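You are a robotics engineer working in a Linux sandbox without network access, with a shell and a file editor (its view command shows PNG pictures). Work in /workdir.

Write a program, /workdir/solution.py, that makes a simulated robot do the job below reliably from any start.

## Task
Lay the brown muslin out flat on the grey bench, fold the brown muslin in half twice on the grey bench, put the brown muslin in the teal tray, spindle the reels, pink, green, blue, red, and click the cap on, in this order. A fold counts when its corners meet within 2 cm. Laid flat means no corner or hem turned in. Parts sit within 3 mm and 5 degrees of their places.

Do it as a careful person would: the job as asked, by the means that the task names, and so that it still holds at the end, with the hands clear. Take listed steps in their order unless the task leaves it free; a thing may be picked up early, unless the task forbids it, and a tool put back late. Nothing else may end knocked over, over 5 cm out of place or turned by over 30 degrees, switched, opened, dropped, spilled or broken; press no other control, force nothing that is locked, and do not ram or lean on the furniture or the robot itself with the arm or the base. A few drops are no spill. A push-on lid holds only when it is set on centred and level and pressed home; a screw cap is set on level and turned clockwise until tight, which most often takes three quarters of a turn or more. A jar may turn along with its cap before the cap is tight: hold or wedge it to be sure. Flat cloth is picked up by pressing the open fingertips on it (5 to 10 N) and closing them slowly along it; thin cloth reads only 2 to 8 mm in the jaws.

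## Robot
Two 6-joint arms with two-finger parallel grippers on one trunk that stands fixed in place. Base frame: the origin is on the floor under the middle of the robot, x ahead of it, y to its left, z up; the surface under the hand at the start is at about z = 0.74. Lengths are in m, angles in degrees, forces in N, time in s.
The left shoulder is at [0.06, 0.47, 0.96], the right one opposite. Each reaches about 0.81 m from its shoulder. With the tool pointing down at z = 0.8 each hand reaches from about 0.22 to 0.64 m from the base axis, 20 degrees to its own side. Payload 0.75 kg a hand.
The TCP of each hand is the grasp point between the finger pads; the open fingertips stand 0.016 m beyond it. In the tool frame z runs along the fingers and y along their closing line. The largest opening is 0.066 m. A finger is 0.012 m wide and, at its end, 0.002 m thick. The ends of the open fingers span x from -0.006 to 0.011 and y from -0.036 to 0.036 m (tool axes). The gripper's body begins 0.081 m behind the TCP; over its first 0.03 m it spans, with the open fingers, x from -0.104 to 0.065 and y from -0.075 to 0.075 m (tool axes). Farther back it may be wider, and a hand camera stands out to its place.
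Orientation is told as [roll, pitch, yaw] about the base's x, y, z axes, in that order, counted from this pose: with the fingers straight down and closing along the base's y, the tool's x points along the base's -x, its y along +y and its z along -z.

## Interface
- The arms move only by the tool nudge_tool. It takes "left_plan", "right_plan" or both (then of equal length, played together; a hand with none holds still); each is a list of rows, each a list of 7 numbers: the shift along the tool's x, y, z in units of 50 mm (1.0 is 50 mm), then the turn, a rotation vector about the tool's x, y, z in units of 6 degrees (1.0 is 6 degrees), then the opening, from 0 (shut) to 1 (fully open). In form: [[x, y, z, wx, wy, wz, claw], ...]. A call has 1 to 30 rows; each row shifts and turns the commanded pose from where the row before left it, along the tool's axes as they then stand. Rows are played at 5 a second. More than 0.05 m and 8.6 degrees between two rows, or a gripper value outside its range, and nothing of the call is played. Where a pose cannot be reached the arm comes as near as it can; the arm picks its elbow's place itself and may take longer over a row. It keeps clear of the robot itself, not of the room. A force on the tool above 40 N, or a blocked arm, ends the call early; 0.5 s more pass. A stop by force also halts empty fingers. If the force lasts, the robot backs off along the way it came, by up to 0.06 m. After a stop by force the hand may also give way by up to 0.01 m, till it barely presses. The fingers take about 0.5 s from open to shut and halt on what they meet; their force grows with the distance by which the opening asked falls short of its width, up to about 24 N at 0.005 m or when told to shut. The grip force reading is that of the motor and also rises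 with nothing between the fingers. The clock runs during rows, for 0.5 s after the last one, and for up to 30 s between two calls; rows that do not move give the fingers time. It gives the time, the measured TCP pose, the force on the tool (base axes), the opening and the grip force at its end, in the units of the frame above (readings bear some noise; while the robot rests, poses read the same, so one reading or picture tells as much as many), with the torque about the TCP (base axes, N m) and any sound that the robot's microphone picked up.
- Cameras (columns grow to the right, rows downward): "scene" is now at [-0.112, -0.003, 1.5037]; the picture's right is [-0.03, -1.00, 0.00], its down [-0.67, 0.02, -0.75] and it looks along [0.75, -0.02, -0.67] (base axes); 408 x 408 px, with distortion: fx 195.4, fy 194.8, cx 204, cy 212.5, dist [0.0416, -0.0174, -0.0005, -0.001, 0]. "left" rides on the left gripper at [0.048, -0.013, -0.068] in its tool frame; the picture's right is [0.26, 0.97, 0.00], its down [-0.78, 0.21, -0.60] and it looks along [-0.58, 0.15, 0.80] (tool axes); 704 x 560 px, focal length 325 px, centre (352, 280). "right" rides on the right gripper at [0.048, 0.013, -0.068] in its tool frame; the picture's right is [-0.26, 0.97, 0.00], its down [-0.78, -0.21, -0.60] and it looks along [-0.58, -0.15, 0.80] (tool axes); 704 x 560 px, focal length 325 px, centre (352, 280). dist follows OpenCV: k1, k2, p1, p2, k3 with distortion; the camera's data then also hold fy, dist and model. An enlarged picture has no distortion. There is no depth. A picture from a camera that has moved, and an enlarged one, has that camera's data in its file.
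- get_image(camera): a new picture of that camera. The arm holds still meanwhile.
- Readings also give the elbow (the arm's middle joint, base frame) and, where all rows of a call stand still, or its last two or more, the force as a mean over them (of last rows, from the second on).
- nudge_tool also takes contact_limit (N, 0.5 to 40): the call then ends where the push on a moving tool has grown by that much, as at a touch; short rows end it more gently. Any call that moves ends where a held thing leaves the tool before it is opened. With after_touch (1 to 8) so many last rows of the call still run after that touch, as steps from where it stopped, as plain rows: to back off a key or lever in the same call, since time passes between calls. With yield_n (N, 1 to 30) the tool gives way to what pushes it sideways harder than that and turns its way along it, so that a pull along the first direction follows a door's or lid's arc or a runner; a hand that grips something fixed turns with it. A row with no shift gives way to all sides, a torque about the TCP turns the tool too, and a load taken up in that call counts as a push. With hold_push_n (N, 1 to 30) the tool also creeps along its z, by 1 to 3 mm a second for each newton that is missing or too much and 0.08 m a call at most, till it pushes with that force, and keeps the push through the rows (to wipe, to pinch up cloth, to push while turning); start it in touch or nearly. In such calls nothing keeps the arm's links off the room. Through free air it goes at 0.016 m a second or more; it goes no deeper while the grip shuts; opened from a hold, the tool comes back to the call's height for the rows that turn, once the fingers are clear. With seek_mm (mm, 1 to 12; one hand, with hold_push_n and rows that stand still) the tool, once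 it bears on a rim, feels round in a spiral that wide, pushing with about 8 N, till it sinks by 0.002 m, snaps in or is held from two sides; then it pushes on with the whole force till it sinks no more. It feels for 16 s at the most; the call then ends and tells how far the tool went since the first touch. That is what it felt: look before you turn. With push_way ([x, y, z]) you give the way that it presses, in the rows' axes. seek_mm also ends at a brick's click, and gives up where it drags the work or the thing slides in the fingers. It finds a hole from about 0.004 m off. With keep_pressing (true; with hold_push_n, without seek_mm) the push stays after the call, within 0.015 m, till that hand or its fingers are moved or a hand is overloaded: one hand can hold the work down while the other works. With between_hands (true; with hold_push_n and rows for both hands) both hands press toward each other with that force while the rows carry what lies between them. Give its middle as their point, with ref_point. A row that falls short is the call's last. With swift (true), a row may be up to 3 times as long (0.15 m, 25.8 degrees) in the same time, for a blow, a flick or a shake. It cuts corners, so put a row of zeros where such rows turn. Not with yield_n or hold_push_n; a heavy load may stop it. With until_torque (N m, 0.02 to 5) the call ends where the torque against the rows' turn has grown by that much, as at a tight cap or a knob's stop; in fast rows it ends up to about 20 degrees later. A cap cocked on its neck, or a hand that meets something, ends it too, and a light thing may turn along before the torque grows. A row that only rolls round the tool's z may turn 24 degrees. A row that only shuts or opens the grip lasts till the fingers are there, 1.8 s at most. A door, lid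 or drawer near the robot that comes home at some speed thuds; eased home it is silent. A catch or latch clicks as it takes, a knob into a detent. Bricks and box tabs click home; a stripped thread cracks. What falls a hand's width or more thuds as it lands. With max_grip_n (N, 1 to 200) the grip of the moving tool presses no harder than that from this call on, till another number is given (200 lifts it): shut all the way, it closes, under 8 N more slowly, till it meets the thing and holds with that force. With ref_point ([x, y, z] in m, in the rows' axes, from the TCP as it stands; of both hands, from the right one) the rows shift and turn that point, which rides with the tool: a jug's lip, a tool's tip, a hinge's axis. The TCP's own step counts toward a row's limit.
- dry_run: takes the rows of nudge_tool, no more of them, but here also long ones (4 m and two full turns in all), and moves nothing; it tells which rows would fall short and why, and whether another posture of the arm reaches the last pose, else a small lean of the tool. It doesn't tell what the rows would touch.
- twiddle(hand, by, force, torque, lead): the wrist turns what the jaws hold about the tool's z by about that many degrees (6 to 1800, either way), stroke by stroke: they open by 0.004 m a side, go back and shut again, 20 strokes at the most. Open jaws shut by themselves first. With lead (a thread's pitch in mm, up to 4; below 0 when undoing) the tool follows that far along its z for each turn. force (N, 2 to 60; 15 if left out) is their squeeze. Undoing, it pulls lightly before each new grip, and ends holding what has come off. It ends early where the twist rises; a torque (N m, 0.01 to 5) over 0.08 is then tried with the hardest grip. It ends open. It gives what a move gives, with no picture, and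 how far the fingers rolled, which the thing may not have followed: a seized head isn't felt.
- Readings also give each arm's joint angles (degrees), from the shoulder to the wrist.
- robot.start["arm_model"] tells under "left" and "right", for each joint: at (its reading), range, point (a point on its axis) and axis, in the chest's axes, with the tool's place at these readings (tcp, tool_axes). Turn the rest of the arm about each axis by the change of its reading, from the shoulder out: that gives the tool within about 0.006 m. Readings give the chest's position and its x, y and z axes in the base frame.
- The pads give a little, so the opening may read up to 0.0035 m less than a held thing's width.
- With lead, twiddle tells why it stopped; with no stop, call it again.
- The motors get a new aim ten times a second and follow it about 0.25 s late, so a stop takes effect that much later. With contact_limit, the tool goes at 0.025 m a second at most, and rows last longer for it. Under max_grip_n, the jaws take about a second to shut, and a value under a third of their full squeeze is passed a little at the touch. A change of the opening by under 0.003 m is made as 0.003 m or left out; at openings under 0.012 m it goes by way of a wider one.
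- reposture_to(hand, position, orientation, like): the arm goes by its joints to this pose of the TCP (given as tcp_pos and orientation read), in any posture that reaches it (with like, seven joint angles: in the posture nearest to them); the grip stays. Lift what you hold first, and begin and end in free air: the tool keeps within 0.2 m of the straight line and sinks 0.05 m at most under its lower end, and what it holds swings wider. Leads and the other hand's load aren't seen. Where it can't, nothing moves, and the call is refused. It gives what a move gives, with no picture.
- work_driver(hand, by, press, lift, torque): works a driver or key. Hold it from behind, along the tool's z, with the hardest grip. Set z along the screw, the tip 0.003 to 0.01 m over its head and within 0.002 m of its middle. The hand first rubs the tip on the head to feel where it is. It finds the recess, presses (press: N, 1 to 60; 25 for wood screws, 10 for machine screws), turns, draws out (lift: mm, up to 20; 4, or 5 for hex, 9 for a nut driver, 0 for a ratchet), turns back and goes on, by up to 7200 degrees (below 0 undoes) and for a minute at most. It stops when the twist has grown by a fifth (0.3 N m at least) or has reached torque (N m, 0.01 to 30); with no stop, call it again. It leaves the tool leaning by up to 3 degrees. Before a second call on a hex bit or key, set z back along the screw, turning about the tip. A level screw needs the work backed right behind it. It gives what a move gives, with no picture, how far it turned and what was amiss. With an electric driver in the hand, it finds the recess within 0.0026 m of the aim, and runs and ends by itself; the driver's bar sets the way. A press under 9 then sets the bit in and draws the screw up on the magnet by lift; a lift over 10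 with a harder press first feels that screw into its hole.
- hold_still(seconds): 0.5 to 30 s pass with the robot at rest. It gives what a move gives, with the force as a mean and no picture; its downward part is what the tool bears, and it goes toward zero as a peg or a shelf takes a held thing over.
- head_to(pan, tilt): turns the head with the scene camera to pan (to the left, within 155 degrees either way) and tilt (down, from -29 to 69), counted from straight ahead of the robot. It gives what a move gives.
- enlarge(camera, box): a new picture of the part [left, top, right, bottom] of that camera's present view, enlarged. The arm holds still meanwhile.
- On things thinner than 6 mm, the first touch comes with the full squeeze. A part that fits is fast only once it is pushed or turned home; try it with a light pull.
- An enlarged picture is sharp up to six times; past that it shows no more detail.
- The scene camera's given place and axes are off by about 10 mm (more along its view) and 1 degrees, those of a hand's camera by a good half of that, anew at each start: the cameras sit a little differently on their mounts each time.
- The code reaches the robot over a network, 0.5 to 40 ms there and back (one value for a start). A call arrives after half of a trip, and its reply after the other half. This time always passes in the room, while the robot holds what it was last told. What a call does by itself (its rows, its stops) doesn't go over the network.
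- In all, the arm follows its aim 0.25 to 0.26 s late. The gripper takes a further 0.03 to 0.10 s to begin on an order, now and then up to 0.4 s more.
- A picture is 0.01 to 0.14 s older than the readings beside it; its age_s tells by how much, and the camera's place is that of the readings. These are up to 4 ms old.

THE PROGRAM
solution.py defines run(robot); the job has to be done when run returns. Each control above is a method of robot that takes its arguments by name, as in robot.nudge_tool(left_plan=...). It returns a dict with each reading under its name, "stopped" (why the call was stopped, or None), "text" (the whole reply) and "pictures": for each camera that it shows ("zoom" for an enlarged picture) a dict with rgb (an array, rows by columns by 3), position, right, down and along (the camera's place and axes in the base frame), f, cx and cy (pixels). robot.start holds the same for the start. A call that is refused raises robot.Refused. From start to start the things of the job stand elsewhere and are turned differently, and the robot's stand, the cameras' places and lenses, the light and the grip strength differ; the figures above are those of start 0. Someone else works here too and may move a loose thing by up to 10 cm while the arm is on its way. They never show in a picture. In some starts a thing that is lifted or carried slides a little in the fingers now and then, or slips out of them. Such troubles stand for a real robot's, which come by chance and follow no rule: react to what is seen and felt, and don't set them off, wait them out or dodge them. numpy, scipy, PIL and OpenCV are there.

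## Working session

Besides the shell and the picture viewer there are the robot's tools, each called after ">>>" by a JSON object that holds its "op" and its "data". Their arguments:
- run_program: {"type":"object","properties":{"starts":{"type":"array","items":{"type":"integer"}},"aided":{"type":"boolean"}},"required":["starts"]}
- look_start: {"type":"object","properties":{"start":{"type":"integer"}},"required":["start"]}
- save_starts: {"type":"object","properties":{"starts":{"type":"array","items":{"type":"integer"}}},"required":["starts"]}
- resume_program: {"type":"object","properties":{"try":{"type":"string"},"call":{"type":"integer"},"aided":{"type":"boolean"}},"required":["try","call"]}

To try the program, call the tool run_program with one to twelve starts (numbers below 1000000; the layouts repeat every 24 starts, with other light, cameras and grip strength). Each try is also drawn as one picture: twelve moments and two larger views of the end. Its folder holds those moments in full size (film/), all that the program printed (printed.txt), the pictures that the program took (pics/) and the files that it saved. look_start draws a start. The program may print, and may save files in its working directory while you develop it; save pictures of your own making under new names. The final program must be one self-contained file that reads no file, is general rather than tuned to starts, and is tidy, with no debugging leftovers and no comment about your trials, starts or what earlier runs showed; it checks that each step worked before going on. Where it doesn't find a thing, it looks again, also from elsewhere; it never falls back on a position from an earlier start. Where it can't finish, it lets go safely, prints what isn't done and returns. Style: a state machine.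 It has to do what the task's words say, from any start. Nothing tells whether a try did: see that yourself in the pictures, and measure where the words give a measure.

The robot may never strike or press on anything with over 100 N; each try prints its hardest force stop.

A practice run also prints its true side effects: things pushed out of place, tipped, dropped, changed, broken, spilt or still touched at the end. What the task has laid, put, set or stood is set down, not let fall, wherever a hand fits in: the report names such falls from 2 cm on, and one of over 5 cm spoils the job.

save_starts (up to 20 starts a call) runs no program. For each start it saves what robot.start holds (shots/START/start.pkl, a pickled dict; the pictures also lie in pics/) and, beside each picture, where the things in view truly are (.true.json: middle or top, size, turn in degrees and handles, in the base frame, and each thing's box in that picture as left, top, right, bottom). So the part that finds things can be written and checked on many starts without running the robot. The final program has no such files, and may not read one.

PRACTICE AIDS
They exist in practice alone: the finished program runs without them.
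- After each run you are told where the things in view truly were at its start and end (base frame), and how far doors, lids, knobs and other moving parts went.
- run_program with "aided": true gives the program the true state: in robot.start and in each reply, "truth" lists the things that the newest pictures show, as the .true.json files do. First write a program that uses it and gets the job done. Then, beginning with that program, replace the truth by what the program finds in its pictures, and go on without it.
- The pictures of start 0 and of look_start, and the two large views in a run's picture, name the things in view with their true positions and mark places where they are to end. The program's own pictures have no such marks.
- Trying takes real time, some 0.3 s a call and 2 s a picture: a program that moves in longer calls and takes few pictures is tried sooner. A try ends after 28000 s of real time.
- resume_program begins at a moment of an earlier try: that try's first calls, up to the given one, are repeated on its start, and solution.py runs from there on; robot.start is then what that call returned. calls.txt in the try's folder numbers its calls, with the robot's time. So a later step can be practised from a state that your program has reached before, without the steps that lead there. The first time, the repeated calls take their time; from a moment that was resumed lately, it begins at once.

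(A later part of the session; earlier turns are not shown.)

```bash
cd /workdir && cat src/g_muslin.py
```

```text
# ---------------------------------------------------------------- the muslin

Grip = namedtuple("Grip", "cost target spot axes opening straddles")

STRADDLE_OPENING, STRADDLE_PRESS, BITE = 0.064, 5.0, 0.017
PINCH_OPENING, PINCH_PRESS = 0.042, 6.0
HEM_SPAN = 0.316        # between the fingertips, when they hold a hem taut by its corners
FOLD_BITE, PAT_PRESS = 0.018, 5.0
# Distance still to go and height of a hand that lays a hanging cloth out behind it, in cloth lengths.
LAY_ROUTE = ((1.15, 1.06), (1.15, 0.92), (0.8, 0.85), (0.57, 0.64), (0.36, 0.43), (0.18, 0.22), (0.06, 0.1), (0.0, 0.055))
# The first fold: where the near hem is lifted to, and the share of the way and height of the hands from there on.
FLIP_FROM, FLIP_SPAN = np.array([0.268, 0.16]), 0.322
FLIP_ROUTE = ((0.2, 0.148), (0.45, 0.088), (0.7, 0.043), (0.88, 0.025), (1.0, 0.018))
SPRING = 0.059          # folded over and let go, a corner springs that far past the fingertips
# The second fold: where the strip hangs and which way it is laid; the hands' routes out and back, in stages.
DRAPE_FROM, DRAPE_HEADING, DRAPE_LENGTH = np.array([0.455, -0.015]), 108.0, 0.255
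DRAPE_ROUTE = (((0.04, 0.335),), ((0.27, 0.315), (0.5, 0.285), (0.78, 0.23), (1.0, 0.18)))
RETURN_ROUTE = (((0.25, 0.16), (0.5, 0.125), (0.72, 0.085)), ((0.7, 0.042), (1.0, 0.019)))
HELD_INSET = (0.011, 0.009)     # the fingertips' place from a corner that they lay down: along the strip and across it


def bench_pose(spot, axes, rise=0.0):
    """The pose with the fingertips that far above the spot."""
    return tip_pose(at_height(spot, BENCH_Z + 0.002 + rise + FINGERTIP_HALF_WIDTH * abs(axes[2, 0])), axes)


def hover_pose(grip):
    """The pose from which the hand's camera sees the spot of the grip."""
    return bench_pose(grip.spot - 0.04 * grip.axes[:2, 2], grip.axes, 0.05)


class Muslin:
    """Spreading, folding and carrying the muslin on the free part of the bench."""

    def __init__(self, rig, front, right, posts):
        self.rig, self.front, self.right, self.posts = rig, front, right, posts
        self.place = np.array([front + 0.032, max(right + 0.02, -0.04)])    # of the near right corner, laid flat
        self.near = np.array([front + 0.2, right + 0.15])
        self.laid_by_hem = False
        self.chance = np.random.default_rng(0)

    # -- looking

    def see(self):
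        zone = at_height(rectangle((self.front + 0.21, self.right + 0.2), (0.46, 0.6), 0.0), BENCH_Z)
        sheet = Sheet(self.rig.scene_view(zone), Chart((self.front - 0.002, -0.45), (0.95, 0.7), 0.0015), self.near, 0.004)
        self.near = sheet.middle
        snap(self.rig, sheet)  #D
        return sheet

    def see_close(self, hand, spot):
        low = np.maximum(spot - 0.075, [self.front, -np.inf])
        view = self.rig.look(hand)
        save(f'h{self.rig.ncall:03d}', view)  #D
        return Sheet(view, Chart(low, spot + 0.075, 0.0007), spot, 0.0006)

    @staticmethod
    def is_flat(sheet):
        tips = sheet.corners()
        sides = [norm(a.corner - b.corner) for a, b in zip(tips, tips[1:] + tips[:1])]
        return all(map(is_square, tips)) and min(sides) > CLOTH_SIDE - 0.017 and sheet.share > 0.94

    def lies_ready(self, sheet):
        """Whether the cloth lies flat, and where both hands can fold it."""
        right, _, _, left = (tip.corner for tip in sheet.corners())
        return (self.is_flat(sheet) and abs(right[1] - self.place[1]) < 0.04 and abs(heading(left - right) - 90) < 8
                and self.front + 0.017 < min(left[0], right[0]) < self.front + 0.1)

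    # -- taking hold

    def fits(self, hand, spot, axes, opening):
        fingers = spot + np.outer((1, -1), opening / 2 * axes[:2, 1])
        return (fingers[:, 0].min() > self.front + 0.002 and fingers[:, 1].min() > self.right - 0.065
                and clearance(hand, bench_pose(spot, axes), opening, self.posts) > 0.006)

    @staticmethod
    def straddles(sheet, tip, yaw, bite):
        """Spots and openings for a grip across the tip, the best first."""
        ways = ((sheet.straddle_spot(tip, yaw, opening, share * bite), opening)
                for share in (1.0, 0.85, 0.7) for opening in (STRADDLE_OPENING, 0.054))
        return ((spot, opening) for spot, opening in ways if spot is not None)

    def plan_grip(self, hand, sheet, target, tip=None):
        """The best way for that hand to take the cloth at the target, or None; across the tip, if there is one."""
        arm, options = self.rig.arms[hand], []
        ahead = arm.heading_to(target)
        for yaw in ahead + np.arange(-110, 111, 10):
            askew = abs(wrap(yaw - heading(tip.inward), 180)) if tip else 0.0
            strain = askew / 40 + abs(yaw - ahead) / 150
            if tip and askew < 35:
                options += [(strain + rank / 5, yaw, spot, opening, True)
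                            for rank, (spot, opening) in enumerate(self.straddles(sheet, tip, yaw, BITE))]
            spot = sheet.pinch_spot(target, yaw, PINCH_OPENING)
            if spot is not None:
                options.append((strain + 100 * norm(spot - target), yaw, spot, PINCH_OPENING, False))
        best = None
        for cost, yaw, spot, opening, straddles in sorted(options, key=lambda option: option[0]):
            if best and cost >= best.cost:
                break
            axes = arm.level_grip(at_height(spot, BENCH_Z), yaw)
            if axes is not None and self.fits(hand, spot, axes, opening):
                grip = Grip(cost + (lean_of(axes) / 25) ** 2, target, spot, axes, opening, straddles)
                best = grip if best is None or grip.cost < best.cost else best
        return best

    def corner_grip(self, hand, tip, lean=0.0):
        """The grip straight across a square corner, leaning at least that far."""
        arm = self.rig.arms[hand]
        spot = tip.corner + BITE * tip.inward
        yaw = arm.heading_to(spot) + wrap(heading(tip.inward) - arm.heading_to(spot), 180)
        axes = arm.level_grip(at_height(spot, BENCH_Z), yaw)
        if axes is None:
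            raise Trouble(f"a corner is out of the {hand} hand's reach")
        return Grip(0.0, tip.point, spot, pointing(yaw, max(lean, lean_of(axes))), STRADDLE_OPENING, True)

    def hover(self, grips):
        travel(self.rig, {h: hover_pose(g) for h, g in grips.items()}, 0.86,
               opening={h: STRADDLE_OPENING for h in grips}, step=0.045)

    def aim(self, hand, grip, bite, exactly):
        """The grip as the hand's own camera sees it from just above."""
        sheet, yaw = self.see_close(hand, grip.spot), yaw_of(grip.axes)
        tips = [tip for tip in sheet.tips(0.024) if grip.straddles and norm(tip.point - grip.target) < 0.03]
        for tip in sorted(tips, key=lambda tip: norm(tip.point - grip.target)):
            for spot, opening in self.straddles(sheet, tip, yaw, bite):
                if self.fits(hand, spot, grip.axes, opening):
                    return grip._replace(target=tip.point, spot=spot, opening=opening)
        spot = None if exactly else sheet.pinch_spot(grip.spot, yaw, PINCH_OPENING)
        if spot is None or norm(spot - grip.spot) > 0.035 or not self.fits(hand, spot, grip.axes, PINCH_OPENING):
            raise Trouble("the muslin is not where it was seen")
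        return grip._replace(spot=spot, opening=PINCH_OPENING, straddles=False)

    def holds(self, hand):
        return self.rig.jaws[hand] == 0 and self.rig.opening(hand) > 0.0005

    def take(self, hand, grip, bite=BITE, exactly=False):
        """From just above, press the open fingertips down and shut them slowly; gives the grip as it was made."""
        rig = self.rig
        for _ in range(3):
            grip = self.aim(hand, grip, bite, exactly)
            opening, press = grip.opening, STRADDLE_PRESS if grip.straddles else PINCH_PRESS
            down = bench_pose(grip.spot, grip.axes)
            rig.move({hand: bench_pose(grip.spot, grip.axes, 0.015)}, within=0.002, opening={hand: opening})
            if norm(rig.pose(hand)[0] - down[0]) > 0.025:
                raise Trouble("a hand did not get down to the muslin")
            rig.follow({hand: [down, rig.arms[hand].pressing_pose(*down, -0.7 * press * UP)]}, step=0.008, pressing=True)
            rig.set_jaws({hand: opening}, rows=2, **pushing_down(rig, hand, press))
            log('  pressed', grip.straddles, f3(grip.spot), 'yaw', round(yaw_of(grip.axes)), st(rig, hand))  #D
            for _ in range(4):
                if not rig.set_jaws({hand: 0.0}, rows=1 + int(rig.jaws[hand] / 0.007), **pushing_down(rig, hand, press)):
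                    break
                rig.jaws[hand], rig.aim[hand] = rig.opening(hand), read_pose(rig.reading, hand)
            rig.follow({hand: [down, bench_pose(grip.spot, grip.axes, 0.015)]}, step=0.012)
            log('  shut', st(rig, hand)); save(f'g{rig.ncall:03d}', rig.look(hand))  #D
            if self.holds(hand):
                return grip
            rig.move({hand: hover_pose(grip)}, opening={hand: STRADDLE_OPENING})
        raise Trouble("the fingers did not catch the muslin")

    # -- carrying

    def carry(self, routes, step=0.03, within=None):
        """Take the cloth through waypoints (tip, axes), the hands leaning as far as their arms need."""
        rig = self.rig
        poses = {h: [reachable_pose(rig, h, tip, axes) for tip, axes in route] for h, route in routes.items()}
        stopped = rig.follow(poses, step=step) or rig.correct({h: route[-1] for h, route in poses.items()}, within)
        if stopped or not all(self.holds(hand) for hand in routes):
            raise Trouble("the muslin slipped out of the fingers")

    def glide(self, goals, step=0.035):
        """Carry the cloth straight to each hand's (tip, axes)."""
        rig, routes = self.rig, {}
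        shares = np.linspace(0, 1, 2 + int(max(norm(tip - rig.tip(h)) for h, (tip, _) in goals.items()) / 0.07))[1:]
        for hand, (tip, axes) in goals.items():
            here, now, last = rig.tip(hand), rig.pose(hand)[1], reachable_pose(rig, hand, tip, axes)[1]
            routes[hand] = [(here + t * (tip - here), now @ turn(t * rotvec_of(now.T @ last))) for t in shares]
        self.carry(routes, step)

    def stretch(self, most):
        """Move the hands apart until the cloth holds them back; tells how far apart they keep it taut."""
        rig, gain = self.rig, 0.016
        while True:
            apart = rig.tip("left") - rig.tip("right")
            if norm(apart) > most - 0.008:
                return min(norm(apart), most)
            self.carry({h: [(rig.tip(h) + SIDE[h] * 0.008 * unit(apart), rig.pose(h)[1])] for h in HANDS})
            gain, last = norm(rig.tip("left") - rig.tip("right")) - norm(apart), gain
            log('   stretch', f3(norm(apart) + gain), f3(gain), f3(rig.force('right')[1] - rig.force('left')[1], 1))  #D
            if gain + last < 0.02:
                return norm(apart) - 0.004

    def lay(self, ends, axes, way, length, room=1.15):
        """Lay the hanging cloth out behind the hands as they go that way to their ends, over room lengths at most."""
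        routes = {h: [(end + at_height(-min(back, room) * length * way, up * length), axes[h]) for back, up in LAY_ROUTE]
                  for h, end in ends.items()}
        self.glide({h: route[0] for h, route in routes.items()})
        self.carry({h: route[1:] for h, route in routes.items()}, step=0.022)

    def release(self, hands):
        """Open the hands where they are and take them away."""
        rig = self.rig
        rig.set_jaws({h: 0.04 for h in hands}, rows=2)
        rig.follow({h: [reachable_pose(rig, h, rig.tip(h) + 0.05 * UP, rig.pose(h)[1])] for h in hands}, step=0.02)
        park(rig)

    def put_down(self):
        """Lower whatever the hands still hold of the cloth onto the free part of the bench, and let go."""
        rig = self.rig
        holding = [h for h in HANDS if self.holds(h)]
        if holding:
            inward = np.mean([np.clip(rig.tip(h)[:2], self.place + 0.08, self.place + (0.16, 0.2)) - rig.tip(h)[:2]
                              for h in holding], 0) * (len(holding) == 1 or np.array([1, 0]))
            rig.follow({h: [reachable_pose(rig, h, at_height(rig.tip(h)[:2] + inward, z), pointing(yaw_of(rig.pose(h)[1])))
                            for z in (rig.tip(h)[2], BENCH_Z + 0.04)] for h in holding})
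            self.release(holding)

    # -- spreading

    def open_further(self, sheet):
        """One step toward flat: lay the cloth out by a hem if one shows, else open it crosswise."""
        hem = self.plan_hem(sheet) if sheet.share > (0.7 if self.laid_by_hem else 0.3) else None
        self.laid_by_hem = False
        if hem:
            self.lay_by_hem(sheet, *hem)
            self.laid_by_hem = True
        else:
            self.open_crosswise(self.lift_by_a_corner(sheet))

    def lift_by_a_corner(self, sheet):
        choices = [(grip.cost / 3 + corner_doubt(tip) / 2 - 25 * norm(tip.point - sheet.middle) + self.chance.random(), hand, grip)
                   for tip in sheet.tips() for hand in HANDS for grip in [self.plan_grip(hand, sheet, tip.point, tip)] if grip]
        if not choices:
            raise Trouble("no part of the muslin is within reach")
        _, hand, grip = min(choices, key=lambda choice: choice[0])
        self.hover({hand: grip})
        self.take(hand, grip)
        axes = pointing(self.rig.arms[hand].heading_to(sheet.middle))
        self.glide({hand: (at_height((self.rig.tip(hand)[:2] + sheet.middle) / 2, BENCH_Z + 0.2), axes)})
        self.glide({hand: (at_height(self.place + (0.1, 0.11), BENCH_Z + 0.47), axes)})
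        return hand

    def open_crosswise(self, hand):
        """One hand holds the cloth by a corner. The other takes it beside the opposite one, and both lay it out."""
        rig, other = self.rig, OTHER[hand]
        first, last = ((self.front + 0.08, 0.21), (self.front + 0.2, self.right + 0.02)) if hand == "right" else (
            (self.front + 0.1, self.right + 0.05), (self.front + 0.2, self.right + 0.42))
        first, last = np.array(first), np.array(last)
        axes = pointing(rig.arms[hand].heading_to((first + last) / 2))
        route = [(at_height(first + t * (last - first), BENCH_Z + up), axes)
                 for t, up in ((0, 0.46), (0.15, 0.42), (0.4, 0.33), (0.65, 0.24), (0.85, 0.17), (1, 0.13))]
        self.glide({hand: route[0]})
        self.carry({hand: route[1:]}, step=0.025)
        sheet = self.see()
        end = sheet.tip_toward(heading(first - last)).index
        beside = [sheet.edge[(end + k * round(0.06 / sheet.STEP)) % len(sheet.edge)] for k in (1, -1)]
        grips = [grip for point in beside for grip in [self.plan_grip(other, sheet, point)] if grip]
        if not grips:
            raise Trouble("the trailing end of the muslin is out of reach")
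        grip = min(grips, key=lambda grip: grip.cost)
        self.hover({other: grip})
        self.take(other, grip)
        apart = np.clip(norm(rig.tip("left") - rig.tip("right")) - 0.02, 0.22, 0.4)
        axes = {h: pointing(-SIDE[h] * 35) for h in HANDS}
        self.glide({h: (np.array([self.front + 0.08, self.right + 0.22 + SIDE[h] * apart / 2, BENCH_Z + 0.3]), axes[h])
                    for h in HANDS})
        apart = self.stretch(0.43)
        self.lay({h: np.array([self.front + 0.29, self.right + 0.02 + apart * (h == "left"), BENCH_Z]) for h in HANDS},
                 axes, toward(0), 0.24)
        self.release(HANDS)

    def plan_hem(self, sheet):
        """Both hands' tips and grips for the pair of tips that looks most like the ends of a hem, or None."""
        choices, grips = [], {}
        for a, b in itertools.permutations(sheet.tips(), 2):
            length = norm(b.point - a.point)
            bow = np.abs((sheet.arc(a.index, b.index) - a.point) @ perp(unit(b.point - a.point))).max()
            if 0.26 < length < 0.365 and bow < 0.04:
                tips = dict(zip(("right", "left"), sorted((a, b), key=lambda tip: tip.point[1])))
                for hand, tip in tips.items():
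                    if (hand, tip.index) not in grips:
                        grips[hand, tip.index] = self.plan_grip(hand, sheet, tip.point, tip)
                pair = {hand: grips[hand, tip.index] for hand, tip in tips.items()}
                if all(pair.values()):
                    doubt = abs(length - 0.338) / 0.02 + bow / 0.012 + corner_doubt(a) + corner_doubt(b)
                    choices.append((doubt + sum(grip.cost for grip in pair.values()) / 4 + self.chance.random(), tips, pair))
                log('  hem', f3(a.point), f3(b.point), f3(choices[-1][0], 1) if all(pair.values()) else None)  #D
        return min(choices, key=lambda choice: choice[0])[1:] if choices else None

    def lay_by_hem(self, sheet, tips, grips):
        """Lift the cloth by the ends of a hem and lay it out, so that its good corners come to lie near the robot."""
        rig, hem = self.rig, tips["left"].point - tips["right"].point
        self.hover(grips)
        grips = {h: self.take(h, grips[h]) for h in HANDS}
        held_well = (sheet.share > 0.7 and norm(tips["left"].corner - tips["right"].corner) > CLOTH_SIDE - 0.02
                     and all(is_square(tips[h]) and grips[h].straddles for h in HANDS)
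                     and (sheet.middle - tips["right"].point) @ toward(0) > 0.1 and abs(heading(hem) - 90) < 35)
        inset = np.mean([abs((g.spot - tips["right"].point) @ perp(unit(hem))) for g in grips.values()])
        length = CLOTH_SIDE - 0.007 - np.clip(inset, 0.01, 0.04)
        axes = {h: pointing(np.clip(wrap(yaw_of(g.axes) + 90 - heading(hem)), -70, 70)) for h, g in grips.items()}
        span = grips["left"].spot - grips["right"].spot
        apart, centre = min(norm(span) - 0.02, HEM_SPAN), grips["right"].spot + span / 2
        middle = self.place[1] + CLOTH_SIDE / 2 - 0.02 * (not held_well)
        self.glide({h: (at_height(centre + SIDE[h] * apart / 2 * unit(span) + 0.4 * (sheet.middle - centre), BENCH_Z + 0.15),
                        grips[h].axes) for h in HANDS})
        self.glide({h: (np.array([self.front + 0.17, middle + SIDE[h] * apart / 2, BENCH_Z + 0.37]), axes[h]) for h in HANDS})
        apart = HEM_SPAN if held_well else self.stretch(HEM_SPAN)
        log('  lay', 'fine' if held_well else 'rough', f3(length), f3(apart))  #D
        x = self.place[0] + (CLOTH_SIDE - length - 0.005 if held_well else length)
        ends = {h: np.array([x, middle + SIDE[h] * apart / 2, BENCH_Z]) for h in HANDS}
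        if not held_well:
            self.lay(ends, axes, toward(0), length, (x - self.front) / length)
            return self.release(HANDS)
        room = next((room for room in np.arange(1.15, 1.0, -0.025) if rig.arms["right"].leaned_to_reach(
            ends["right"] + length * np.array([room, 0, LAY_ROUTE[0][1]]), axes["right"], 78) is not None), 1.0)
        for _ in range(3):
            self.lay(ends, axes, toward(180), length, room)
            sheet = self.see()
            if all(is_square(sheet.tip_toward(way)) and sheet.tip_toward(way).corner[0] > x + length - 0.02 for way in (-45, 45)):
                break
        return self.release(HANDS)

    # -- folding

    def pat(self, corners, inward, axes):
        """Press raised corners flat with the shut fingertips, working outward along their diagonals."""
        rig = self.rig
        for back in (0.036, 0.023, 0.011):
            poses = {h: [bench_pose(corner + back * inward[h], axes[h], rise) for rise in (0.035, 0.012, 0.002)]
                     for h, corner in corners.items()}
            rig.follow({h: p[:1] for h, p in poses.items()}, opening={h: 0.0 for h in poses})
            rig.follow({h: p[1:2] for h, p in poses.items()}, step=0.02)
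            rig.follow({h: [p[2], rig.arms[h].pressing_pose(*p[2], -PAT_PRESS * UP)] for h, p in poses.items()}, 0.008, pressing=True)
            log('  pat', *[st(rig, h) for h in poses])  #D
            rig.follow({h: p[::-2] for h, p in poses.items()}, step=0.025)

    def carry_along(self, starts, ends, route, axes, step, within=None):
        """Carry the cloth from starts toward ends through a route of (share of the way, height)."""
        self.carry({h: [(at_height(starts[h] + t * (ends[h] - starts[h]), BENCH_Z + up), axes[h]) for t, up in route]
                    for h in starts}, step, within)

    def tips_now(self):
        return {h: self.rig.tip(h)[:2] for h in HANDS}

    def fold_once(self, sheet):
        """Lift the near hem, and lay it over so that its corners spring onto the far ones."""
        rig = self.rig
        near_right, far_right, far_left, near_left = sheet.corners()
        grips = {"left": self.corner_grip("left", near_left), "right": self.corner_grip("right", near_right)}
        self.hover(grips)
        for hand, grip in grips.items():
            self.take(hand, grip, FOLD_BITE, exactly=True)
        axes = {h: pointing(-SIDE[h] * 45) for h in HANDS}
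        lifted = {h: FLIP_FROM + (0.0, SIDE[h] * FLIP_SPAN / 2) for h in HANDS}
        self.carry_along(self.tips_now(), lifted, ((0.5, 0.08), (1.0, 0.2)), axes, 0.025, 0.005)

        lower = self.see()
        left = self.corner_near(lower, lifted["left"] + (0.205, 0.018), 0.06)
        hem = lower.arc(left.index - round(0.22 / lower.STEP), left.index - round(0.02 / lower.STEP))[::-1]
        across = -fit_line(hem[np.abs(hem[:, 0] - left.corner[0]) < 0.035])[1]
        way, half = -perp(across), norm(far_left.corner - far_right.corner) / 2
        middle = left.corner - half * across
        goals = {h: middle - SPRING * way + SIDE[h] * FLIP_SPAN / 2 * across for h in HANDS}
        log('  lower', f3(left.corner), f3(middle - half * across))  #D
        self.carry_along(self.tips_now(), goals, FLIP_ROUTE, axes, 0.018, 0.003)
        self.see()  #D
        outward = {h: unit(way + SIDE[h] * across) for h in HANDS}
        rig.set_jaws({h: 0.04 for h in HANDS}, rows=2)
        corners = {h: middle + SIDE[h] * (half - 0.005) * across for h in HANDS}
        axes = {h: rig.arms[h].level_grip(at_height(corners[h], BENCH_Z), yaw_of(axes[h])) for h in HANDS}
        rig.follow({h: [bench_pose(rig.tip(h)[:2] + 0.035 * outward[h], axes[h], up) for up in (0.016, 0.05)] for h in HANDS}, 0.014)
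        [save(f'o{rig.ncall:03d}{h}', rig.look(h)) for h in HANDS]; log('     true', f3(tcorners(rig)))  #D
        self.pat(corners, {h: -outward[h] for h in HANDS}, axes)
        rig.move({h: bench_pose(corners[h] + 0.01 * way, axes[h], 0.08) for h in HANDS}, opening={h: STRADDLE_OPENING for h in HANDS})
        [save(f'v{rig.ncall:03d}{h}', rig.look(h)) for h in HANDS]  #D
        park(rig)

    def fold_twice(self, sheet):
        """Hang the strip by its right end, lay its free half down behind the hands, and lay the held half back over it.

        The left hand has the two corners, the right hand the end of the crease."""
        rig = self.rig
        near_right, far_right, _, _ = sheet.corners()
        grips = {"left": self.corner_grip("left", far_right), "right": self.corner_grip("right", near_right, lean=30)}
        self.hover(grips)
        grips = {h: self.take(h, grip, FOLD_BITE + 0.002, exactly=True) for h, grip in grips.items()}
        span = norm(grips["left"].spot - grips["right"].spot)
        corner, way = self.drape(span, norm(far_right.corner - near_right.corner))
        axes = {"left": pointing(heading(way) - 135), "right": pointing(heading(way) - 45, 31)}
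        for route in RETURN_ROUTE:
            held = corner + HELD_INSET[0] * way + HELD_INSET[1] * perp(way)
            self.carry_along(self.tips_now(), {"left": held, "right": held + span * perp(way)}, route, axes, 0.018, 0.003)
            if route is not RETURN_ROUTE[-1]:
                try:
                    corner = self.corner_near(self.see_close("left", corner), corner, 0.025).corner
                except Trouble:
                    log('  corner hidden')  #D
                    pass
            log('  back', f3(corner), st(rig, 'left'), st(rig, 'right')); self.see()  #D
        rig.set_jaws({h: 0.04 for h in HANDS}, rows=2)
        rig.follow({h: [reachable_pose(rig, h, rig.tip(h) + 0.05 * UP, rig.pose(h)[1])] for h in HANDS}, step=0.02)
        park(rig, ["right"])
        save(f'o{rig.ncall:03d}', rig.look('left')); log('     true', f3(tcorners(rig)))  #D
        self.pat({"left": corner}, {"left": unit(way + perp(way))}, {"left": rig.pose("left")[1]})
        rig.move({"left": bench_pose(corner, rig.pose("left")[1], 0.08)}, opening={"left": STRADDLE_OPENING})  #D
        save(f'v{rig.ncall:03d}', rig.look('left'))  #D
        park(rig)

    def drape(self, span, width):
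        """Lay the free half of the hanging strip down flat; gives its two corners' place and the way it runs from there."""
        way = toward(DRAPE_HEADING)
        axes = {"left": pointing(DRAPE_HEADING - 135), "right": pointing(DRAPE_HEADING - 45, 31)}
        starts = {h: DRAPE_FROM - SIDE[h] * span / 2 * perp(way) for h in HANDS}
        ends = {h: starts[h] + DRAPE_LENGTH * way for h in HANDS}
        lift = ((0.2, 0.1), (0.5, 0.25), (0.8, 0.36), (1.0, 0.37))
        for _ in range(4):
            self.carry_along(self.tips_now(), starts, lift, axes, 0.035)
            self.see()  #D
            for route in DRAPE_ROUTE:
                self.carry_along(starts, ends, route, axes, 0.03, 0.004)
            crease = self.see().tip_toward(DRAPE_HEADING + 140)
            expected = crease.corner + width * toward(heading(crease.inward) - 45)
            try:
                corner = self.corner_near(self.see_close("left", expected), expected, 0.05)
                end = corner.corner - crease.corner
                log('  lower', *[f3([*t.corner, t.angle, t.crooked, t.blunt]) for t in (crease, corner)], f3(norm(end)), heading(end) + 90)  #D
                if is_square(corner) and abs(norm(end) - width) < 0.02 and abs(unit(end) @ way) < 0.2:
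                    return corner.corner, perp(unit(end))
            except Trouble:
                log('  no corner', f3(crease.corner), f3(expected))  #D
                pass
            lift = ((0.3, 0.27), (0.8, 0.36), (1.0, 0.37))
        raise Trouble("the free half of the muslin does not lie down flat")

    @staticmethod
    def corner_near(sheet, point, within):
        tip = min(sheet.tips(), key=lambda tip: norm(tip.point - point), default=None)
        if tip is None or norm(tip.point - point) > within:
            raise Trouble("the corner to fold onto is not in sight")
        return tip

    def lay_in_tray(self, sheet, tray):
        """Take all four corners in one grip and lay the folded cloth in along the tray's diagonal."""
        rig, grip = self.rig, self.corner_grip("left", sheet.tip_toward(DRAPE_HEADING - 135))
        self.hover({"left": grip})
        self.take("left", grip, bite=0.022, exactly=True)
        way, length = toward(tray[2] - 45), 0.225
        axes = pointing(heading(way))
        self.glide({"left": (at_height((grip.spot + sheet.middle) / 2, BENCH_Z + 0.12), grip.axes)}, step=0.025)
        self.glide({"left": (at_height(sheet.middle, BENCH_Z + 0.29), axes)}, step=0.025)
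        end = at_height(tray[:2] + 0.102 * way, BENCH_Z + TRAY_FLOOR + 0.005)
        self.glide({"left": (end + at_height(-length * way, 0.29), axes)})
        save(f's{rig.ncall:03d}', rig.scene_view(rig.tip('left') - [0, 0, 0.12], 0.2))  #D
        self.lay({"left": end}, {"left": axes}, way, length, 1.0)
        self.release(["left"])
```

>>> {"op": "resume_program", "data": {"try": "014_start14", "call": 136, "aided": true}}

```text
start 14: the program ran to its end; ended at 249 s after 18 calls; force stops 0; side effects: ck tray was pushed out of place; picture: runs/062_start14/film.png
truly, at the start (base frame, m): brown muslin middle [0.536, 0.073, 0.763], its own corners [[0.502, 0.062, 0.741], [0.557, -0.037, 0.756], [0.5, 0.121, 0.789], [0.489, 0.205, 0.746]], 18% lying open; grey bench top [0.68, 0.035, 0.74], turned -90.0 degrees; tray top [0.434, 0.324, 0.745], turned -90.0 degrees; pink lace reel middle [0.422, -0.282, 0.76], turned -176.0 degrees; green lace reel middle [0.311, -0.159, 0.756], turned -144.0 degrees; blue lace reel middle [0.392, -0.385, 0.756], turned -86.0 degrees; red lace reel middle [0.314, -0.298, 0.758], turned -81.0 degrees; wooden end cap middle [0.47, -0.183, 0.757], turned -60.0 degrees; small project board middle [0.47, -0.27, 0.744], turned -90.0 degrees; reel spindle middle [0.56, -0.245, 0.805], turned -90.0 degrees; teal tray middle [0.434, 0.324, 0.755], turned -90.0 degrees
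truly, at the end (base frame, m): brown muslin middle [0.472, 0.083, 0.743], its own corners [[0.287, -0.076, 0.741], [0.641, -0.092, 0.741], [0.638, 0.265, 0.741], [0.423, 0.126, 0.791]], 88% lying open; grey bench top [0.68, 0.035, 0.74], turned -90.0 degrees; tray top [0.418, 0.573, 0.745], turned -89.0 degrees; pink lace reel middle [0.422, -0.282, 0.76], turned -176.0 degrees; green lace reel middle [0.311, -0.159, 0.756], turned -144.0 degrees; blue lace reel middle [0.392, -0.385, 0.756], turned -86.0 degrees; red lace reel middle [0.314, -0.298, 0.758], turned -81.0 degrees; wooden end cap middle [0.47, -0.183, 0.757], turned -60.0 degrees; teal tray middle [0.418, 0.573, 0.755], turned -89.0 degrees; small project board middle [0.47, -0.27, 0.744], turned -90.0 degrees; reel spindle middle [0.56, -0.245, 0.805], turned -90.0 degrees; yellow t-shirt middle [0.643, 0.549, 0.772], its own corners (two of the hem, then the upper outer ends) [[0.564, 0.545, 0.741], [0.636, 0.553, 0.741], [0.692, 0.451, 0.741], [0.588, 0.626, 0.741]], the middle of its top edge [0.727, 0.527, 0.745], 20% lying open
```

```bash
cd /workdir && cat src/a_geometry.py src/b_rig.py src/e_handling.py
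```

```text
"""Lay the muslin flat, fold it twice, put it in the tray, spindle the four reels and click the cap on."""
import copy
import itertools
from collections import namedtuple

import cv2
import numpy as np
from scipy.optimize import least_squares
from scipy.spatial.transform import Rotation

cv2.setNumThreads(1)

# ---------------------------------------------------------------- the robot and the things of the job

HANDS = ("left", "right")
OTHER = {"left": "right", "right": "left"}
SIDE = {"left": 1.0, "right": -1.0}
UP = np.array([0.0, 0.0, 1.0])
FINGERS_DOWN = np.diag([-1.0, 1.0, -1.0])
FULL_OPENING = 0.066
ELBOW_ROOM = 0.045                              # how far sideways an elbow may swing behind its shoulder
FINGERTIP = np.array([0.0034, 0.0, 0.015])      # middle of the fingers' end, tool frame
FINGERTIP_HALF_WIDTH = 0.005
# Outline edges of the finger on the tool's +y side with the jaws shut: back, tip and inner edge.
FINGER_EDGES = np.array([[[0.00812, 0.00124, 0.0164], [0.01425, 0.01506, -0.0146]],
                         [[0.00800, -0.00005, 0.0153], [-0.00160, -0.00032, 0.0147]],
                         [[-0.00104, -0.00026, 0.0164], [-0.01607, 0.00395, -0.0246]]])

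BENCH_Z = 0.74
BOARD_SIZE = np.array([0.30, 0.19])
BOARD_Z = BENCH_Z + 0.009
TRAY_SIZE, TRAY_HEIGHT, TRAY_FLOOR = 0.25, 0.03, 0.005
REEL_RADIUS = {"pink": 0.028, "green": 0.026, "blue": 0.024, "red": 0.022}   # in spindling order
REEL_HEIGHT = 0.022
CAP_RADIUS, CAP_HEIGHT = 0.011, 0.017
SPINDLE_HEIGHT, SPINDLE_FOOT_RADIUS = 0.112, 0.042
CLOTH_SIDE = 0.352


class Trouble(Exception):
    """A step did not work; the state machine decides how to go on."""


# ---------------------------------------------------------------- geometry

def norm(v):
    return float(np.linalg.norm(v))


def unit(v):
    v = np.asarray(v, float)
    return v / np.maximum(np.linalg.norm(v, axis=-1, keepdims=True), 1e-12)


def perp(v):
    """A plane vector turned a quarter turn anticlockwise."""
    v = np.asarray(v, float)
    return np.stack([-v[..., 1], v[..., 0]], -1)


def heading(v):
    return float(np.degrees(np.arctan2(v[1], v[0])))


def toward(degrees):
    return np.array([np.cos(np.radians(degrees)), np.sin(np.radians(degrees))])


def wrap(degrees, period=360.0):
    return (degrees + period / 2) % period - period / 2


def at_height(xy, z):
    xy = np.asarray(xy, float)[..., :2]
    return np.concatenate([xy, np.broadcast_to(z, xy.shape[:-1])[..., None]], -1)


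def turn(rotvec):
    return Rotation.from_rotvec(rotvec).as_matrix()


def rotvec_of(matrix):
    return Rotation.from_matrix(matrix).as_rotvec()


def angle_between(a, b):
    return float(np.degrees(np.arccos(np.clip(unit(a) @ unit(b), -1, 1))))


def turn_onto(a, b):
    """The shortest rotation that takes direction a to direction b."""
    return turn(unit(np.cross(a, b)) * np.radians(angle_between(a, b)))


def pointing(yaw, lean=0.0, lean_to=None):
    """Fingers down and turned by yaw, then leaned so that they point toward the heading lean_to."""
    axis = at_height(-perp(toward(yaw if lean_to is None else lean_to)), 0.0)
    return turn(axis * np.radians(lean)) @ turn(UP * np.radians(yaw)) @ FINGERS_DOWN


def rectangle(centre, size, yaw):
    """The four corners, anticlockwise."""
    u = toward(yaw)
    half = np.array([[1, 1], [-1, 1], [-1, -1], [1, -1]]) * np.asarray(size) / 2
    return np.asarray(centre)[:2] + half @ np.array([u, perp(u)])


class View:
    """A pinhole picture with the camera's place in the base frame."""

    def __init__(self, picture):
        self.rgb = picture["rgb"]
        self.place = np.array(picture["position"], float)
        u, _, vt = np.linalg.svd(np.array([picture["right"], picture["down"], picture["along"]], float).T)
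        self.axes = u @ vt
        self.focal = np.array([picture["f"], picture.get("fy", picture["f"])], float)
        self.centre = np.array([picture["cx"], picture["cy"]], float) - 0.5
        self.size = np.array(self.rgb.shape[1::-1])
        self.grey = None        # the colour of the bench to this camera

    def moved(self, place, axes):
        view = copy.copy(self)
        view.place, view.axes = place, axes
        return view

    def depth(self, points):
        return (np.asarray(points) - self.place) @ self.axes[:, 2]

    def project(self, points):
        local = (np.asarray(points, float) - self.place) @ self.axes
        return local[..., :2] / np.maximum(local[..., 2:], 1e-3) * self.focal + self.centre

    def sees(self, points, margin=2):
        uv = self.project(points)
        return (self.depth(points) > 0.02) & np.all((uv >= margin) & (uv <= self.size - 1 - margin), -1)

    def ray(self, uv):
        return unit(at_height((np.asarray(uv, float) - self.centre) / self.focal, 1.0) @ self.axes.T)

    def on_plane(self, uv, point, normal):
        ray = self.ray(uv)
        return self.place + ray * ((np.asarray(point) - self.place) @ normal / (ray @ normal))[..., None]

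    def on_level(self, uv, z):
        return self.on_plane(uv, UP * z, UP)


def triangulate(views, pixels):
    """The point nearest to the rays through the pixels, and its largest distance from them."""
    across = [np.eye(3) - np.outer(v.ray(uv), v.ray(uv)) for v, uv in zip(views, pixels)]
    point = np.linalg.solve(sum(across), sum(a @ v.place for a, v in zip(across, views)))
    return point, max(norm(a @ (point - v.place)) for a, v in zip(across, views))


class Arm:
    """Reach of one arm, and the difference between its read and its true pose.

    errors holds six joint offsets, the shift and tilt of the arm's base, and the shift and turn
    of the hand camera on its mount."""

    ERROR_SPREAD = np.r_[np.radians([1.2, 0.5, 0.5, 4.0, 2.0, 2.5]), [0.005] * 3, np.radians([0.3] * 2),
                         [0.007] * 3, np.radians([0.6] * 3)]
    JOINT_STIFFNESS = np.array([43.0, 200.0, 170.0, 10.0, 37.0, 10.0])      # N m per radian

    def __init__(self, hand, start):
        model = start["arm_model"][hand]
        points = np.array(model["point"]) + start["chest position"]
        self.shoulder = points[1]
        self.upper, self.fore = norm(points[3] - points[1]), norm(points[5] - points[3])
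        self.hand = norm(np.array(model["tcp"]) + start["chest position"] - points[5])
        upper_lean = angle_between(points[3] - points[1], UP) * np.sign(
            (points[3] - points[1])[:2] @ (points[5] - points[1])[:2])
        self.upper_limit = upper_lean + model["range"][1][1] - model["at"][1]
        place, axes = read_pose(start, hand)
        camera = View(start["pictures"][hand])
        self.mount = axes.T @ (camera.place - place), axes.T @ camera.axes
        self.errors = np.zeros(len(self.ERROR_SPREAD))

    def joints(self, place, axes):
        """Points and axes of the six joints for a pose, and how far it stays inside the arm's limits (degrees)."""
        wrist = place - self.hand * axes[:, 2]
        span = wrist - self.shoulder
        out = at_height(unit(span[:2]), 0.0)
        length = np.clip(norm(span), 0.05, self.upper + self.fore - 1e-6)
        bend = np.arccos(np.clip((self.upper ** 2 + length ** 2 - self.fore ** 2) / (2 * self.upper * length), -1, 1))
        lean = np.arctan2(norm(span[:2]), span[2]) - bend
        elbow = self.shoulder + self.upper * (np.sin(lean) * out + np.cos(lean) * UP)
        fore, pitch = unit(wrist - elbow), np.cross(UP, out)
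        wrist_axis = unit(np.cross(fore, axes[:, 2]))
        wrist_bend = angle_between(fore, axes[:, 2])
        spare = min(np.degrees(bend) - 9, self.upper_limit - np.degrees(lean) - 2, wrist_bend - 10, 122 - wrist_bend,
                    100 - angle_between(pitch, wrist_axis), 168 - angle_between(wrist_axis, axes[:, 1]),
                    np.degrees(lean) + 20, 200 * (ELBOW_ROOM - abs(elbow[1] - self.shoulder[1]) * (lean < 0)))
        return (np.array([self.shoulder, self.shoulder, elbow, wrist, wrist, wrist]),
                np.array([UP, pitch, pitch, fore, wrist_axis, axes[:, 2]]), spare)

    def error_motion(self, points, axes, errors):
        """Rotation and shift from read to true, for one or many postures."""
        rotation, shift = turn([errors[9], errors[10], 0.0]), errors[6:9]
        shift = shift + self.shoulder - rotation @ self.shoulder
        for k in range(6):
            joint, point = turn(axes[..., k, :] * errors[k]), points[..., k, :, None]
            shift = shift + (rotation @ (point - joint @ point))[..., 0]
            rotation = rotation @ joint
        return rotation, shift

    def true_pose(self, place, axes):
        rotation, shift = self.error_motion(*self.joints(place, axes)[:2], self.errors)
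        return rotation @ place + shift, rotation @ axes

    def pose_to_read(self, place, axes):
        read = place, axes
        for _ in range(3):
            rotation, shift = self.error_motion(*self.joints(*read)[:2], self.errors)
            read = rotation.T @ (place - shift), rotation.T @ axes
        return read

    def camera_mount(self, errors=None):
        errors = self.errors if errors is None else errors
        return self.mount[0] + errors[11:14], self.mount[1] @ turn(errors[14:17])

    def spare(self, place, axes):
        return self.joints(*self.pose_to_read(place, axes))[2]

    def pressing_pose(self, place, axes, force):
        """Where to send the soft arm so that it stays at this pose and bears on what it touches with that force."""
        points, ways, _ = self.joints(place, axes)
        levers = np.cross(ways, place + axes @ FINGERTIP - points)
        give = levers @ force / self.JOINT_STIFFNESS
        return place + give @ np.cross(ways, place - points), turn(give @ ways) @ axes

    def heading_to(self, place):
        return heading(np.asarray(place)[:2] - self.shoulder[:2])

    def reaches(self, tip, axes):
        place = tip - axes @ FINGERTIP
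        return self.joints(place, axes)[2] > -8 and self.spare(place, axes) > 0

    def leaned_to_reach(self, tip, axes, most=90):
        """These axes, leaned away from the shoulder just far enough for the fingertips to reach tip, or None."""
        pivot = at_height(-perp(toward(self.heading_to(tip))), 0.0)
        for lean in range(0, most + 1, 3):
            leaned = turn(pivot * np.radians(lean)) @ axes
            if self.reaches(tip, leaned):
                return leaned
        return None

    def level_grip(self, tip, yaw, most=36):
        """The most upright axes of that yaw that put both fingertips level at tip, or None."""
        if abs(wrap(yaw - self.heading_to(tip))) <= 125:
            for lean in range(0, most + 1, 3):
                if all(self.reaches(tip + UP * rise, pointing(yaw, lean)) for rise in (-0.015, 0.02)):
                    return pointing(yaw, lean)
        return None


def tip_pose(tip, axes):
    return np.asarray(tip, float) - axes @ FINGERTIP, axes


def lean_of(axes):
    return angle_between(axes[:, 2], -UP)


def yaw_of(axes):
    return heading(-perp(axes[:2, 1]))


def hand_points(hand, opening):
    """Points on the fingers, and on the body and camera of a hand, in its tool frame."""
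    back = np.arange(0.0, 0.09, 0.008)
    fingers = [np.c_[x + slope * back, side * (opening / 2 + 0.002 + thick * back), 0.015 - back]
               for x, slope in ((-0.002, -0.37), (0.003, 0.0), (0.008, 0.2)) for side in (1, -1) for thick in (0.0, 0.45)]
    body = np.stack(np.meshgrid(np.linspace(-0.104, 0.065, 12), np.linspace(-0.075, 0.075, 11), [-0.081, -0.11, -0.14]), -1)
    lens = np.array([[0.26 * SIDE[hand], 0.97, 0.0], [-0.78, 0.21 * SIDE[hand], -0.6], [-0.58, 0.15 * SIDE[hand], 0.8]])
    cube = np.stack(np.meshgrid([-0.022, 0, 0.022], [-0.022, 0, 0.022], [0.0, -0.03]), -1).reshape(-1, 3) @ lens
    return np.concatenate(fingers), np.r_[body.reshape(-1, 3), cube + [0.048, -0.013 * SIDE[hand], -0.068]]


def clearance(hand, pose, opening, posts):
    """The least distance from a hand to the posts (x, y, radius, top), and from its body to the bench."""
    fingers, body = (pose[0] + points @ pose[1].T for points in hand_points(hand, opening))
    points, least = np.r_[fingers, body], body[:, 2].min() - BENCH_Z
    for x, y, radius, top in posts:
        aside, above = np.hypot(points[:, 0] - x, points[:, 1] - y) - radius, points[:, 2] - top
        least = min(least, np.min(np.hypot(np.maximum(aside, 0), np.maximum(above, 0)) + np.minimum(np.maximum(aside, above), 0)))
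    return least


def read_pose(reading, hand):
    axes = Rotation.from_euler("xyz", reading[hand + "_orientation"], degrees=True).as_matrix() @ FINGERS_DOWN
    return np.array(reading[hand + "_tcp_pos"], float), axes


# ---------------------------------------------------------------- moving and looking

class Rig:
    """The robot, spoken to in true base-frame poses."""

    def __init__(self, robot):
        self.robot = robot
        self.reading = dict(robot.start)
        self.arms = {h: Arm(h, robot.start) for h in HANDS}
        self.aim = {h: read_pose(self.reading, h) for h in HANDS}
        self.jaws = {h: self.opening(h) for h in HANDS}
        self.scene_error = np.zeros(6)
        self.scene = None
        self.grey = {}

    def call(self, control, **arguments):
        reply = getattr(self.robot, control)(**arguments)
        self.reading.update(reply)
        return reply

    def pose(self, hand):
        return self.arms[hand].true_pose(*read_pose(self.reading, hand))

    def tip(self, hand):
        place, axes = self.pose(hand)
        return place + axes @ FINGERTIP

    def opening(self, hand):
        return self.reading[hand + "_opening"]

    def force(self, hand):
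        return np.array(self.reading[hand + "_contact_force"], float)

    def aimed_pose(self, hand):
        return self.arms[hand].true_pose(*self.aim[hand])

    def play(self, paths, pressing=False, **options):
        """Play equally long lists of (place, axes, opening); tells why the motion was stopped, if it was.

        Rows count from where the hand is, so that sag and friction are made up for. While it is
        pressing they count from where it was last sent."""
        plans = {}
        for hand, path in paths.items():
            place, axes = self.aim[hand]
            plans[hand] = []
            for goal_place, goal_axes, opening in path:
                next_place, next_axes = self.arms[hand].pose_to_read(goal_place, goal_axes)
                row = [*(axes.T @ (next_place - place) / 0.05), *(np.degrees(rotvec_of(axes.T @ next_axes)) / 6),
                       min(max(opening / FULL_OPENING, 0.0), 1.0)]
                plans[hand].append([float(x) for x in row])
                place, axes = next_place, next_axes
            self.aim[hand], self.jaws[hand] = (place, axes), path[-1][2]
        stopped = None
        for first in range(0, len(next(iter(plans.values()))), 30):
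            rows = {hand + "_plan": plan[first:first + 30] for hand, plan in plans.items()}
            stopped = self.call("nudge_tool", **rows, **options)["stopped"]
            if stopped:
                break
        if stopped or not pressing:
            for hand in paths:
                self.aim[hand] = read_pose(self.reading, hand)
        return stopped

    def follow(self, routes, step=0.035, opening=None, **options):
        """Move each hand through its list of (place, axes) waypoints, the hands in step with each other."""
        routes = {h: [self.aimed_pose(h)] + list(route) for h, route in routes.items()}
        legs = [max(max(norm(r[i + 1][0] - r[i][0]) / step, norm(rotvec_of(r[i][1].T @ r[i + 1][1])) / 0.1, 0.05)
                    for r in routes.values()) for i in range(len(next(iter(routes.values()))) - 1)]
        count = int(np.ceil(sum(legs)))
        pace = np.r_[0.5, np.ones(count - 1), 0.5] if count > 1 else np.ones(1)
        progress = np.interp(np.cumsum(pace) / pace.sum() * sum(legs), np.r_[0, np.cumsum(legs)], range(len(legs) + 1))
        paths = {}
        for hand, route in routes.items():
            width = (opening or {}).get(hand, self.jaws[hand])
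            paths[hand] = []
            for t in progress:
                i = min(int(t), len(legs) - 1)
                (p0, a0), (p1, a1) = route[i], route[i + 1]
                place, axes = p0 + (t - i) * (p1 - p0), a0 @ turn((t - i) * rotvec_of(a0.T @ a1))
                paths[hand].append((place, axes, width))
        return self.play(paths, **options)

    def move(self, goals, within=None, **options):
        """Move each hand straight to its (place, axes)."""
        return self.follow({h: [goal] for h, goal in goals.items()}, **options) or self.correct(goals, within)

    def correct(self, goals, within):
        """Make up for what is left of a motion, until the fingertips are within that distance of their goals."""
        for _ in range(4 if within else 0):
            off = {h: [(p, a)] for h, (p, a) in goals.items() if norm(self.tip(h) - p - a @ FINGERTIP) > within}
            stopped = self.follow(off) if off else None
            if stopped or not off:
                return stopped
        return None

    def set_jaws(self, openings, rows=1, shift=(0.0, 0.0, 0.0), **options):
        """Open or shut the jaws in so many rows, while the hands stand still or move by that shift."""
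        plans = {}
        for hand, width in openings.items():
            place, axes = self.aim[hand]
            step = [float(x) for x in axes.T @ shift / rows / 0.05]
            plans[hand + "_plan"] = [step + [0.0] * 3 + [float(np.clip(w / FULL_OPENING, 0, 1))]
                                     for w in np.linspace(self.jaws[hand], width, rows + 1)[1:]]
            self.aim[hand], self.jaws[hand] = (place + shift, axes), width
        return self.call("nudge_tool", **plans, **options)["stopped"]

    def placed(self, camera, picture):
        """The picture as a View from where its camera truly is."""
        view = View(picture)
        view.grey = self.grey.get(camera)
        if camera == "scene":
            return view.moved(view.place + self.scene_error[:3], turn(self.scene_error[3:]) @ view.axes)
        place, axes = self.pose(camera)
        offset, mount = self.arms[camera].camera_mount()
        return view.moved(place + axes @ offset, axes @ mount)

    def look(self, hand):
        return self.placed(hand, self.call("get_image", camera=hand)["pictures"][hand])

    def enlarge(self, camera, whole, points, margin=0.0):
        """An enlarged picture of the part of the whole view that holds the points."""
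        uv = whole.project(points).reshape(-1, 2)
        pad = margin * whole.focal[0] / float(np.min(whole.depth(points)))
        half = np.clip(np.max((np.ptp(uv, axis=0) / 2 + pad) / whole.size), 1 / 12, 0.5) * whole.size
        middle = np.clip((uv.min(0) + uv.max(0)) / 2, half, whole.size - half)
        box = [float(x) for x in np.r_[middle - half, middle + half]]
        return self.placed(camera, self.call("enlarge", camera=camera, box=box)["pictures"]["zoom"])

    def scene_view(self, points, margin=0.0):
        return self.enlarge("scene", self.scene, points, margin)


# ---------------------------------------------------------------- moves that several steps share

PARKED = {"left": (np.array([0.31, 0.50, 1.04]), pointing(0)), "right": (np.array([0.36, -0.42, 1.02]), pointing(0))}


def reachable_pose(rig, hand, tip, axes):
    """The pose with the fingertips at tip, leaned from these axes as far as the arm needs, its body clear of the bench."""
    leaned = rig.arms[hand].leaned_to_reach(np.asarray(tip, float), axes)
    if leaned is None:
        raise Trouble(f"the {hand} hand cannot reach {np.round(tip, 2)}")
    place, _ = tip_pose(tip, leaned)
    return place + UP * max(0.008 - clearance(hand, (place, leaned), 0.0, ()), 0.0), leaned


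def travel(rig, goals, height, **options):
    """Go up to that height, across, and down to the goals."""
    routes = {}
    for hand, (place, axes) in goals.items():
        here, now = rig.pose(hand)
        routes[hand] = [reachable_pose(rig, hand, at_height(p + a @ FINGERTIP, max(height, (p + a @ FINGERTIP)[2])), a)
                        for p, a in ((here, now), (place, axes))] + [(place, axes)]
    stopped = rig.follow(routes, **options)
    if stopped or any(norm(rig.pose(hand)[0] - place) > 0.025 for hand, (place, _) in goals.items()):
        raise Trouble(f"a hand did not get to its goal ({stopped or 'fell short'})")


def park(rig, hands=HANDS):
    away = [h for h in hands if norm(rig.pose(h)[0] - PARKED[h][0]) > 0.03]
    if away:
        travel(rig, {h: PARKED[h] for h in away}, 0.93, step=0.045)


def pushing_down(rig, hand, force):
    return {"hold_push_n": force, "push_way": [float(x) for x in -rig.pose(hand)[1][2]]}


def slide_tray(rig, tray, goals):
    """Take the tray by its left wall and slide it through the goals (x, y, yaw)."""
    def grip(pose, z):
        outward = perp(toward(pose[2]))
        return tip_pose(at_height(pose[:2] + outward * (TRAY_SIZE / 2 - 0.003), z), pointing(pose[2]))

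    low = BENCH_Z + 0.017
    travel(rig, {"left": grip(tray, low + 0.035)}, 0.88, opening={"left": 0.028})
    rig.move({"left": grip(tray, low + 0.03)}, within=0.002)
    stopped = rig.move({"left": grip(tray, low)}, step=0.015)
    rig.set_jaws({"left": 0.0}, rows=2)
    log('  tray gripped', st(rig, 'left'))  #D
    held = not stopped and 0.002 < rig.opening("left") < 0.009
    if held:
        rig.follow({"left": [grip(goal, low) for goal in goals]}, step=0.018)
        rig.move({"left": grip(goals[-1], low)}, step=0.015)
    rig.set_jaws({"left": 0.022})
    place, axes = rig.pose("left")
    rig.move({"left": (place + 0.06 * UP, axes)})
    if not held:
        raise Trouble("the fingers missed the tray's wall")
```

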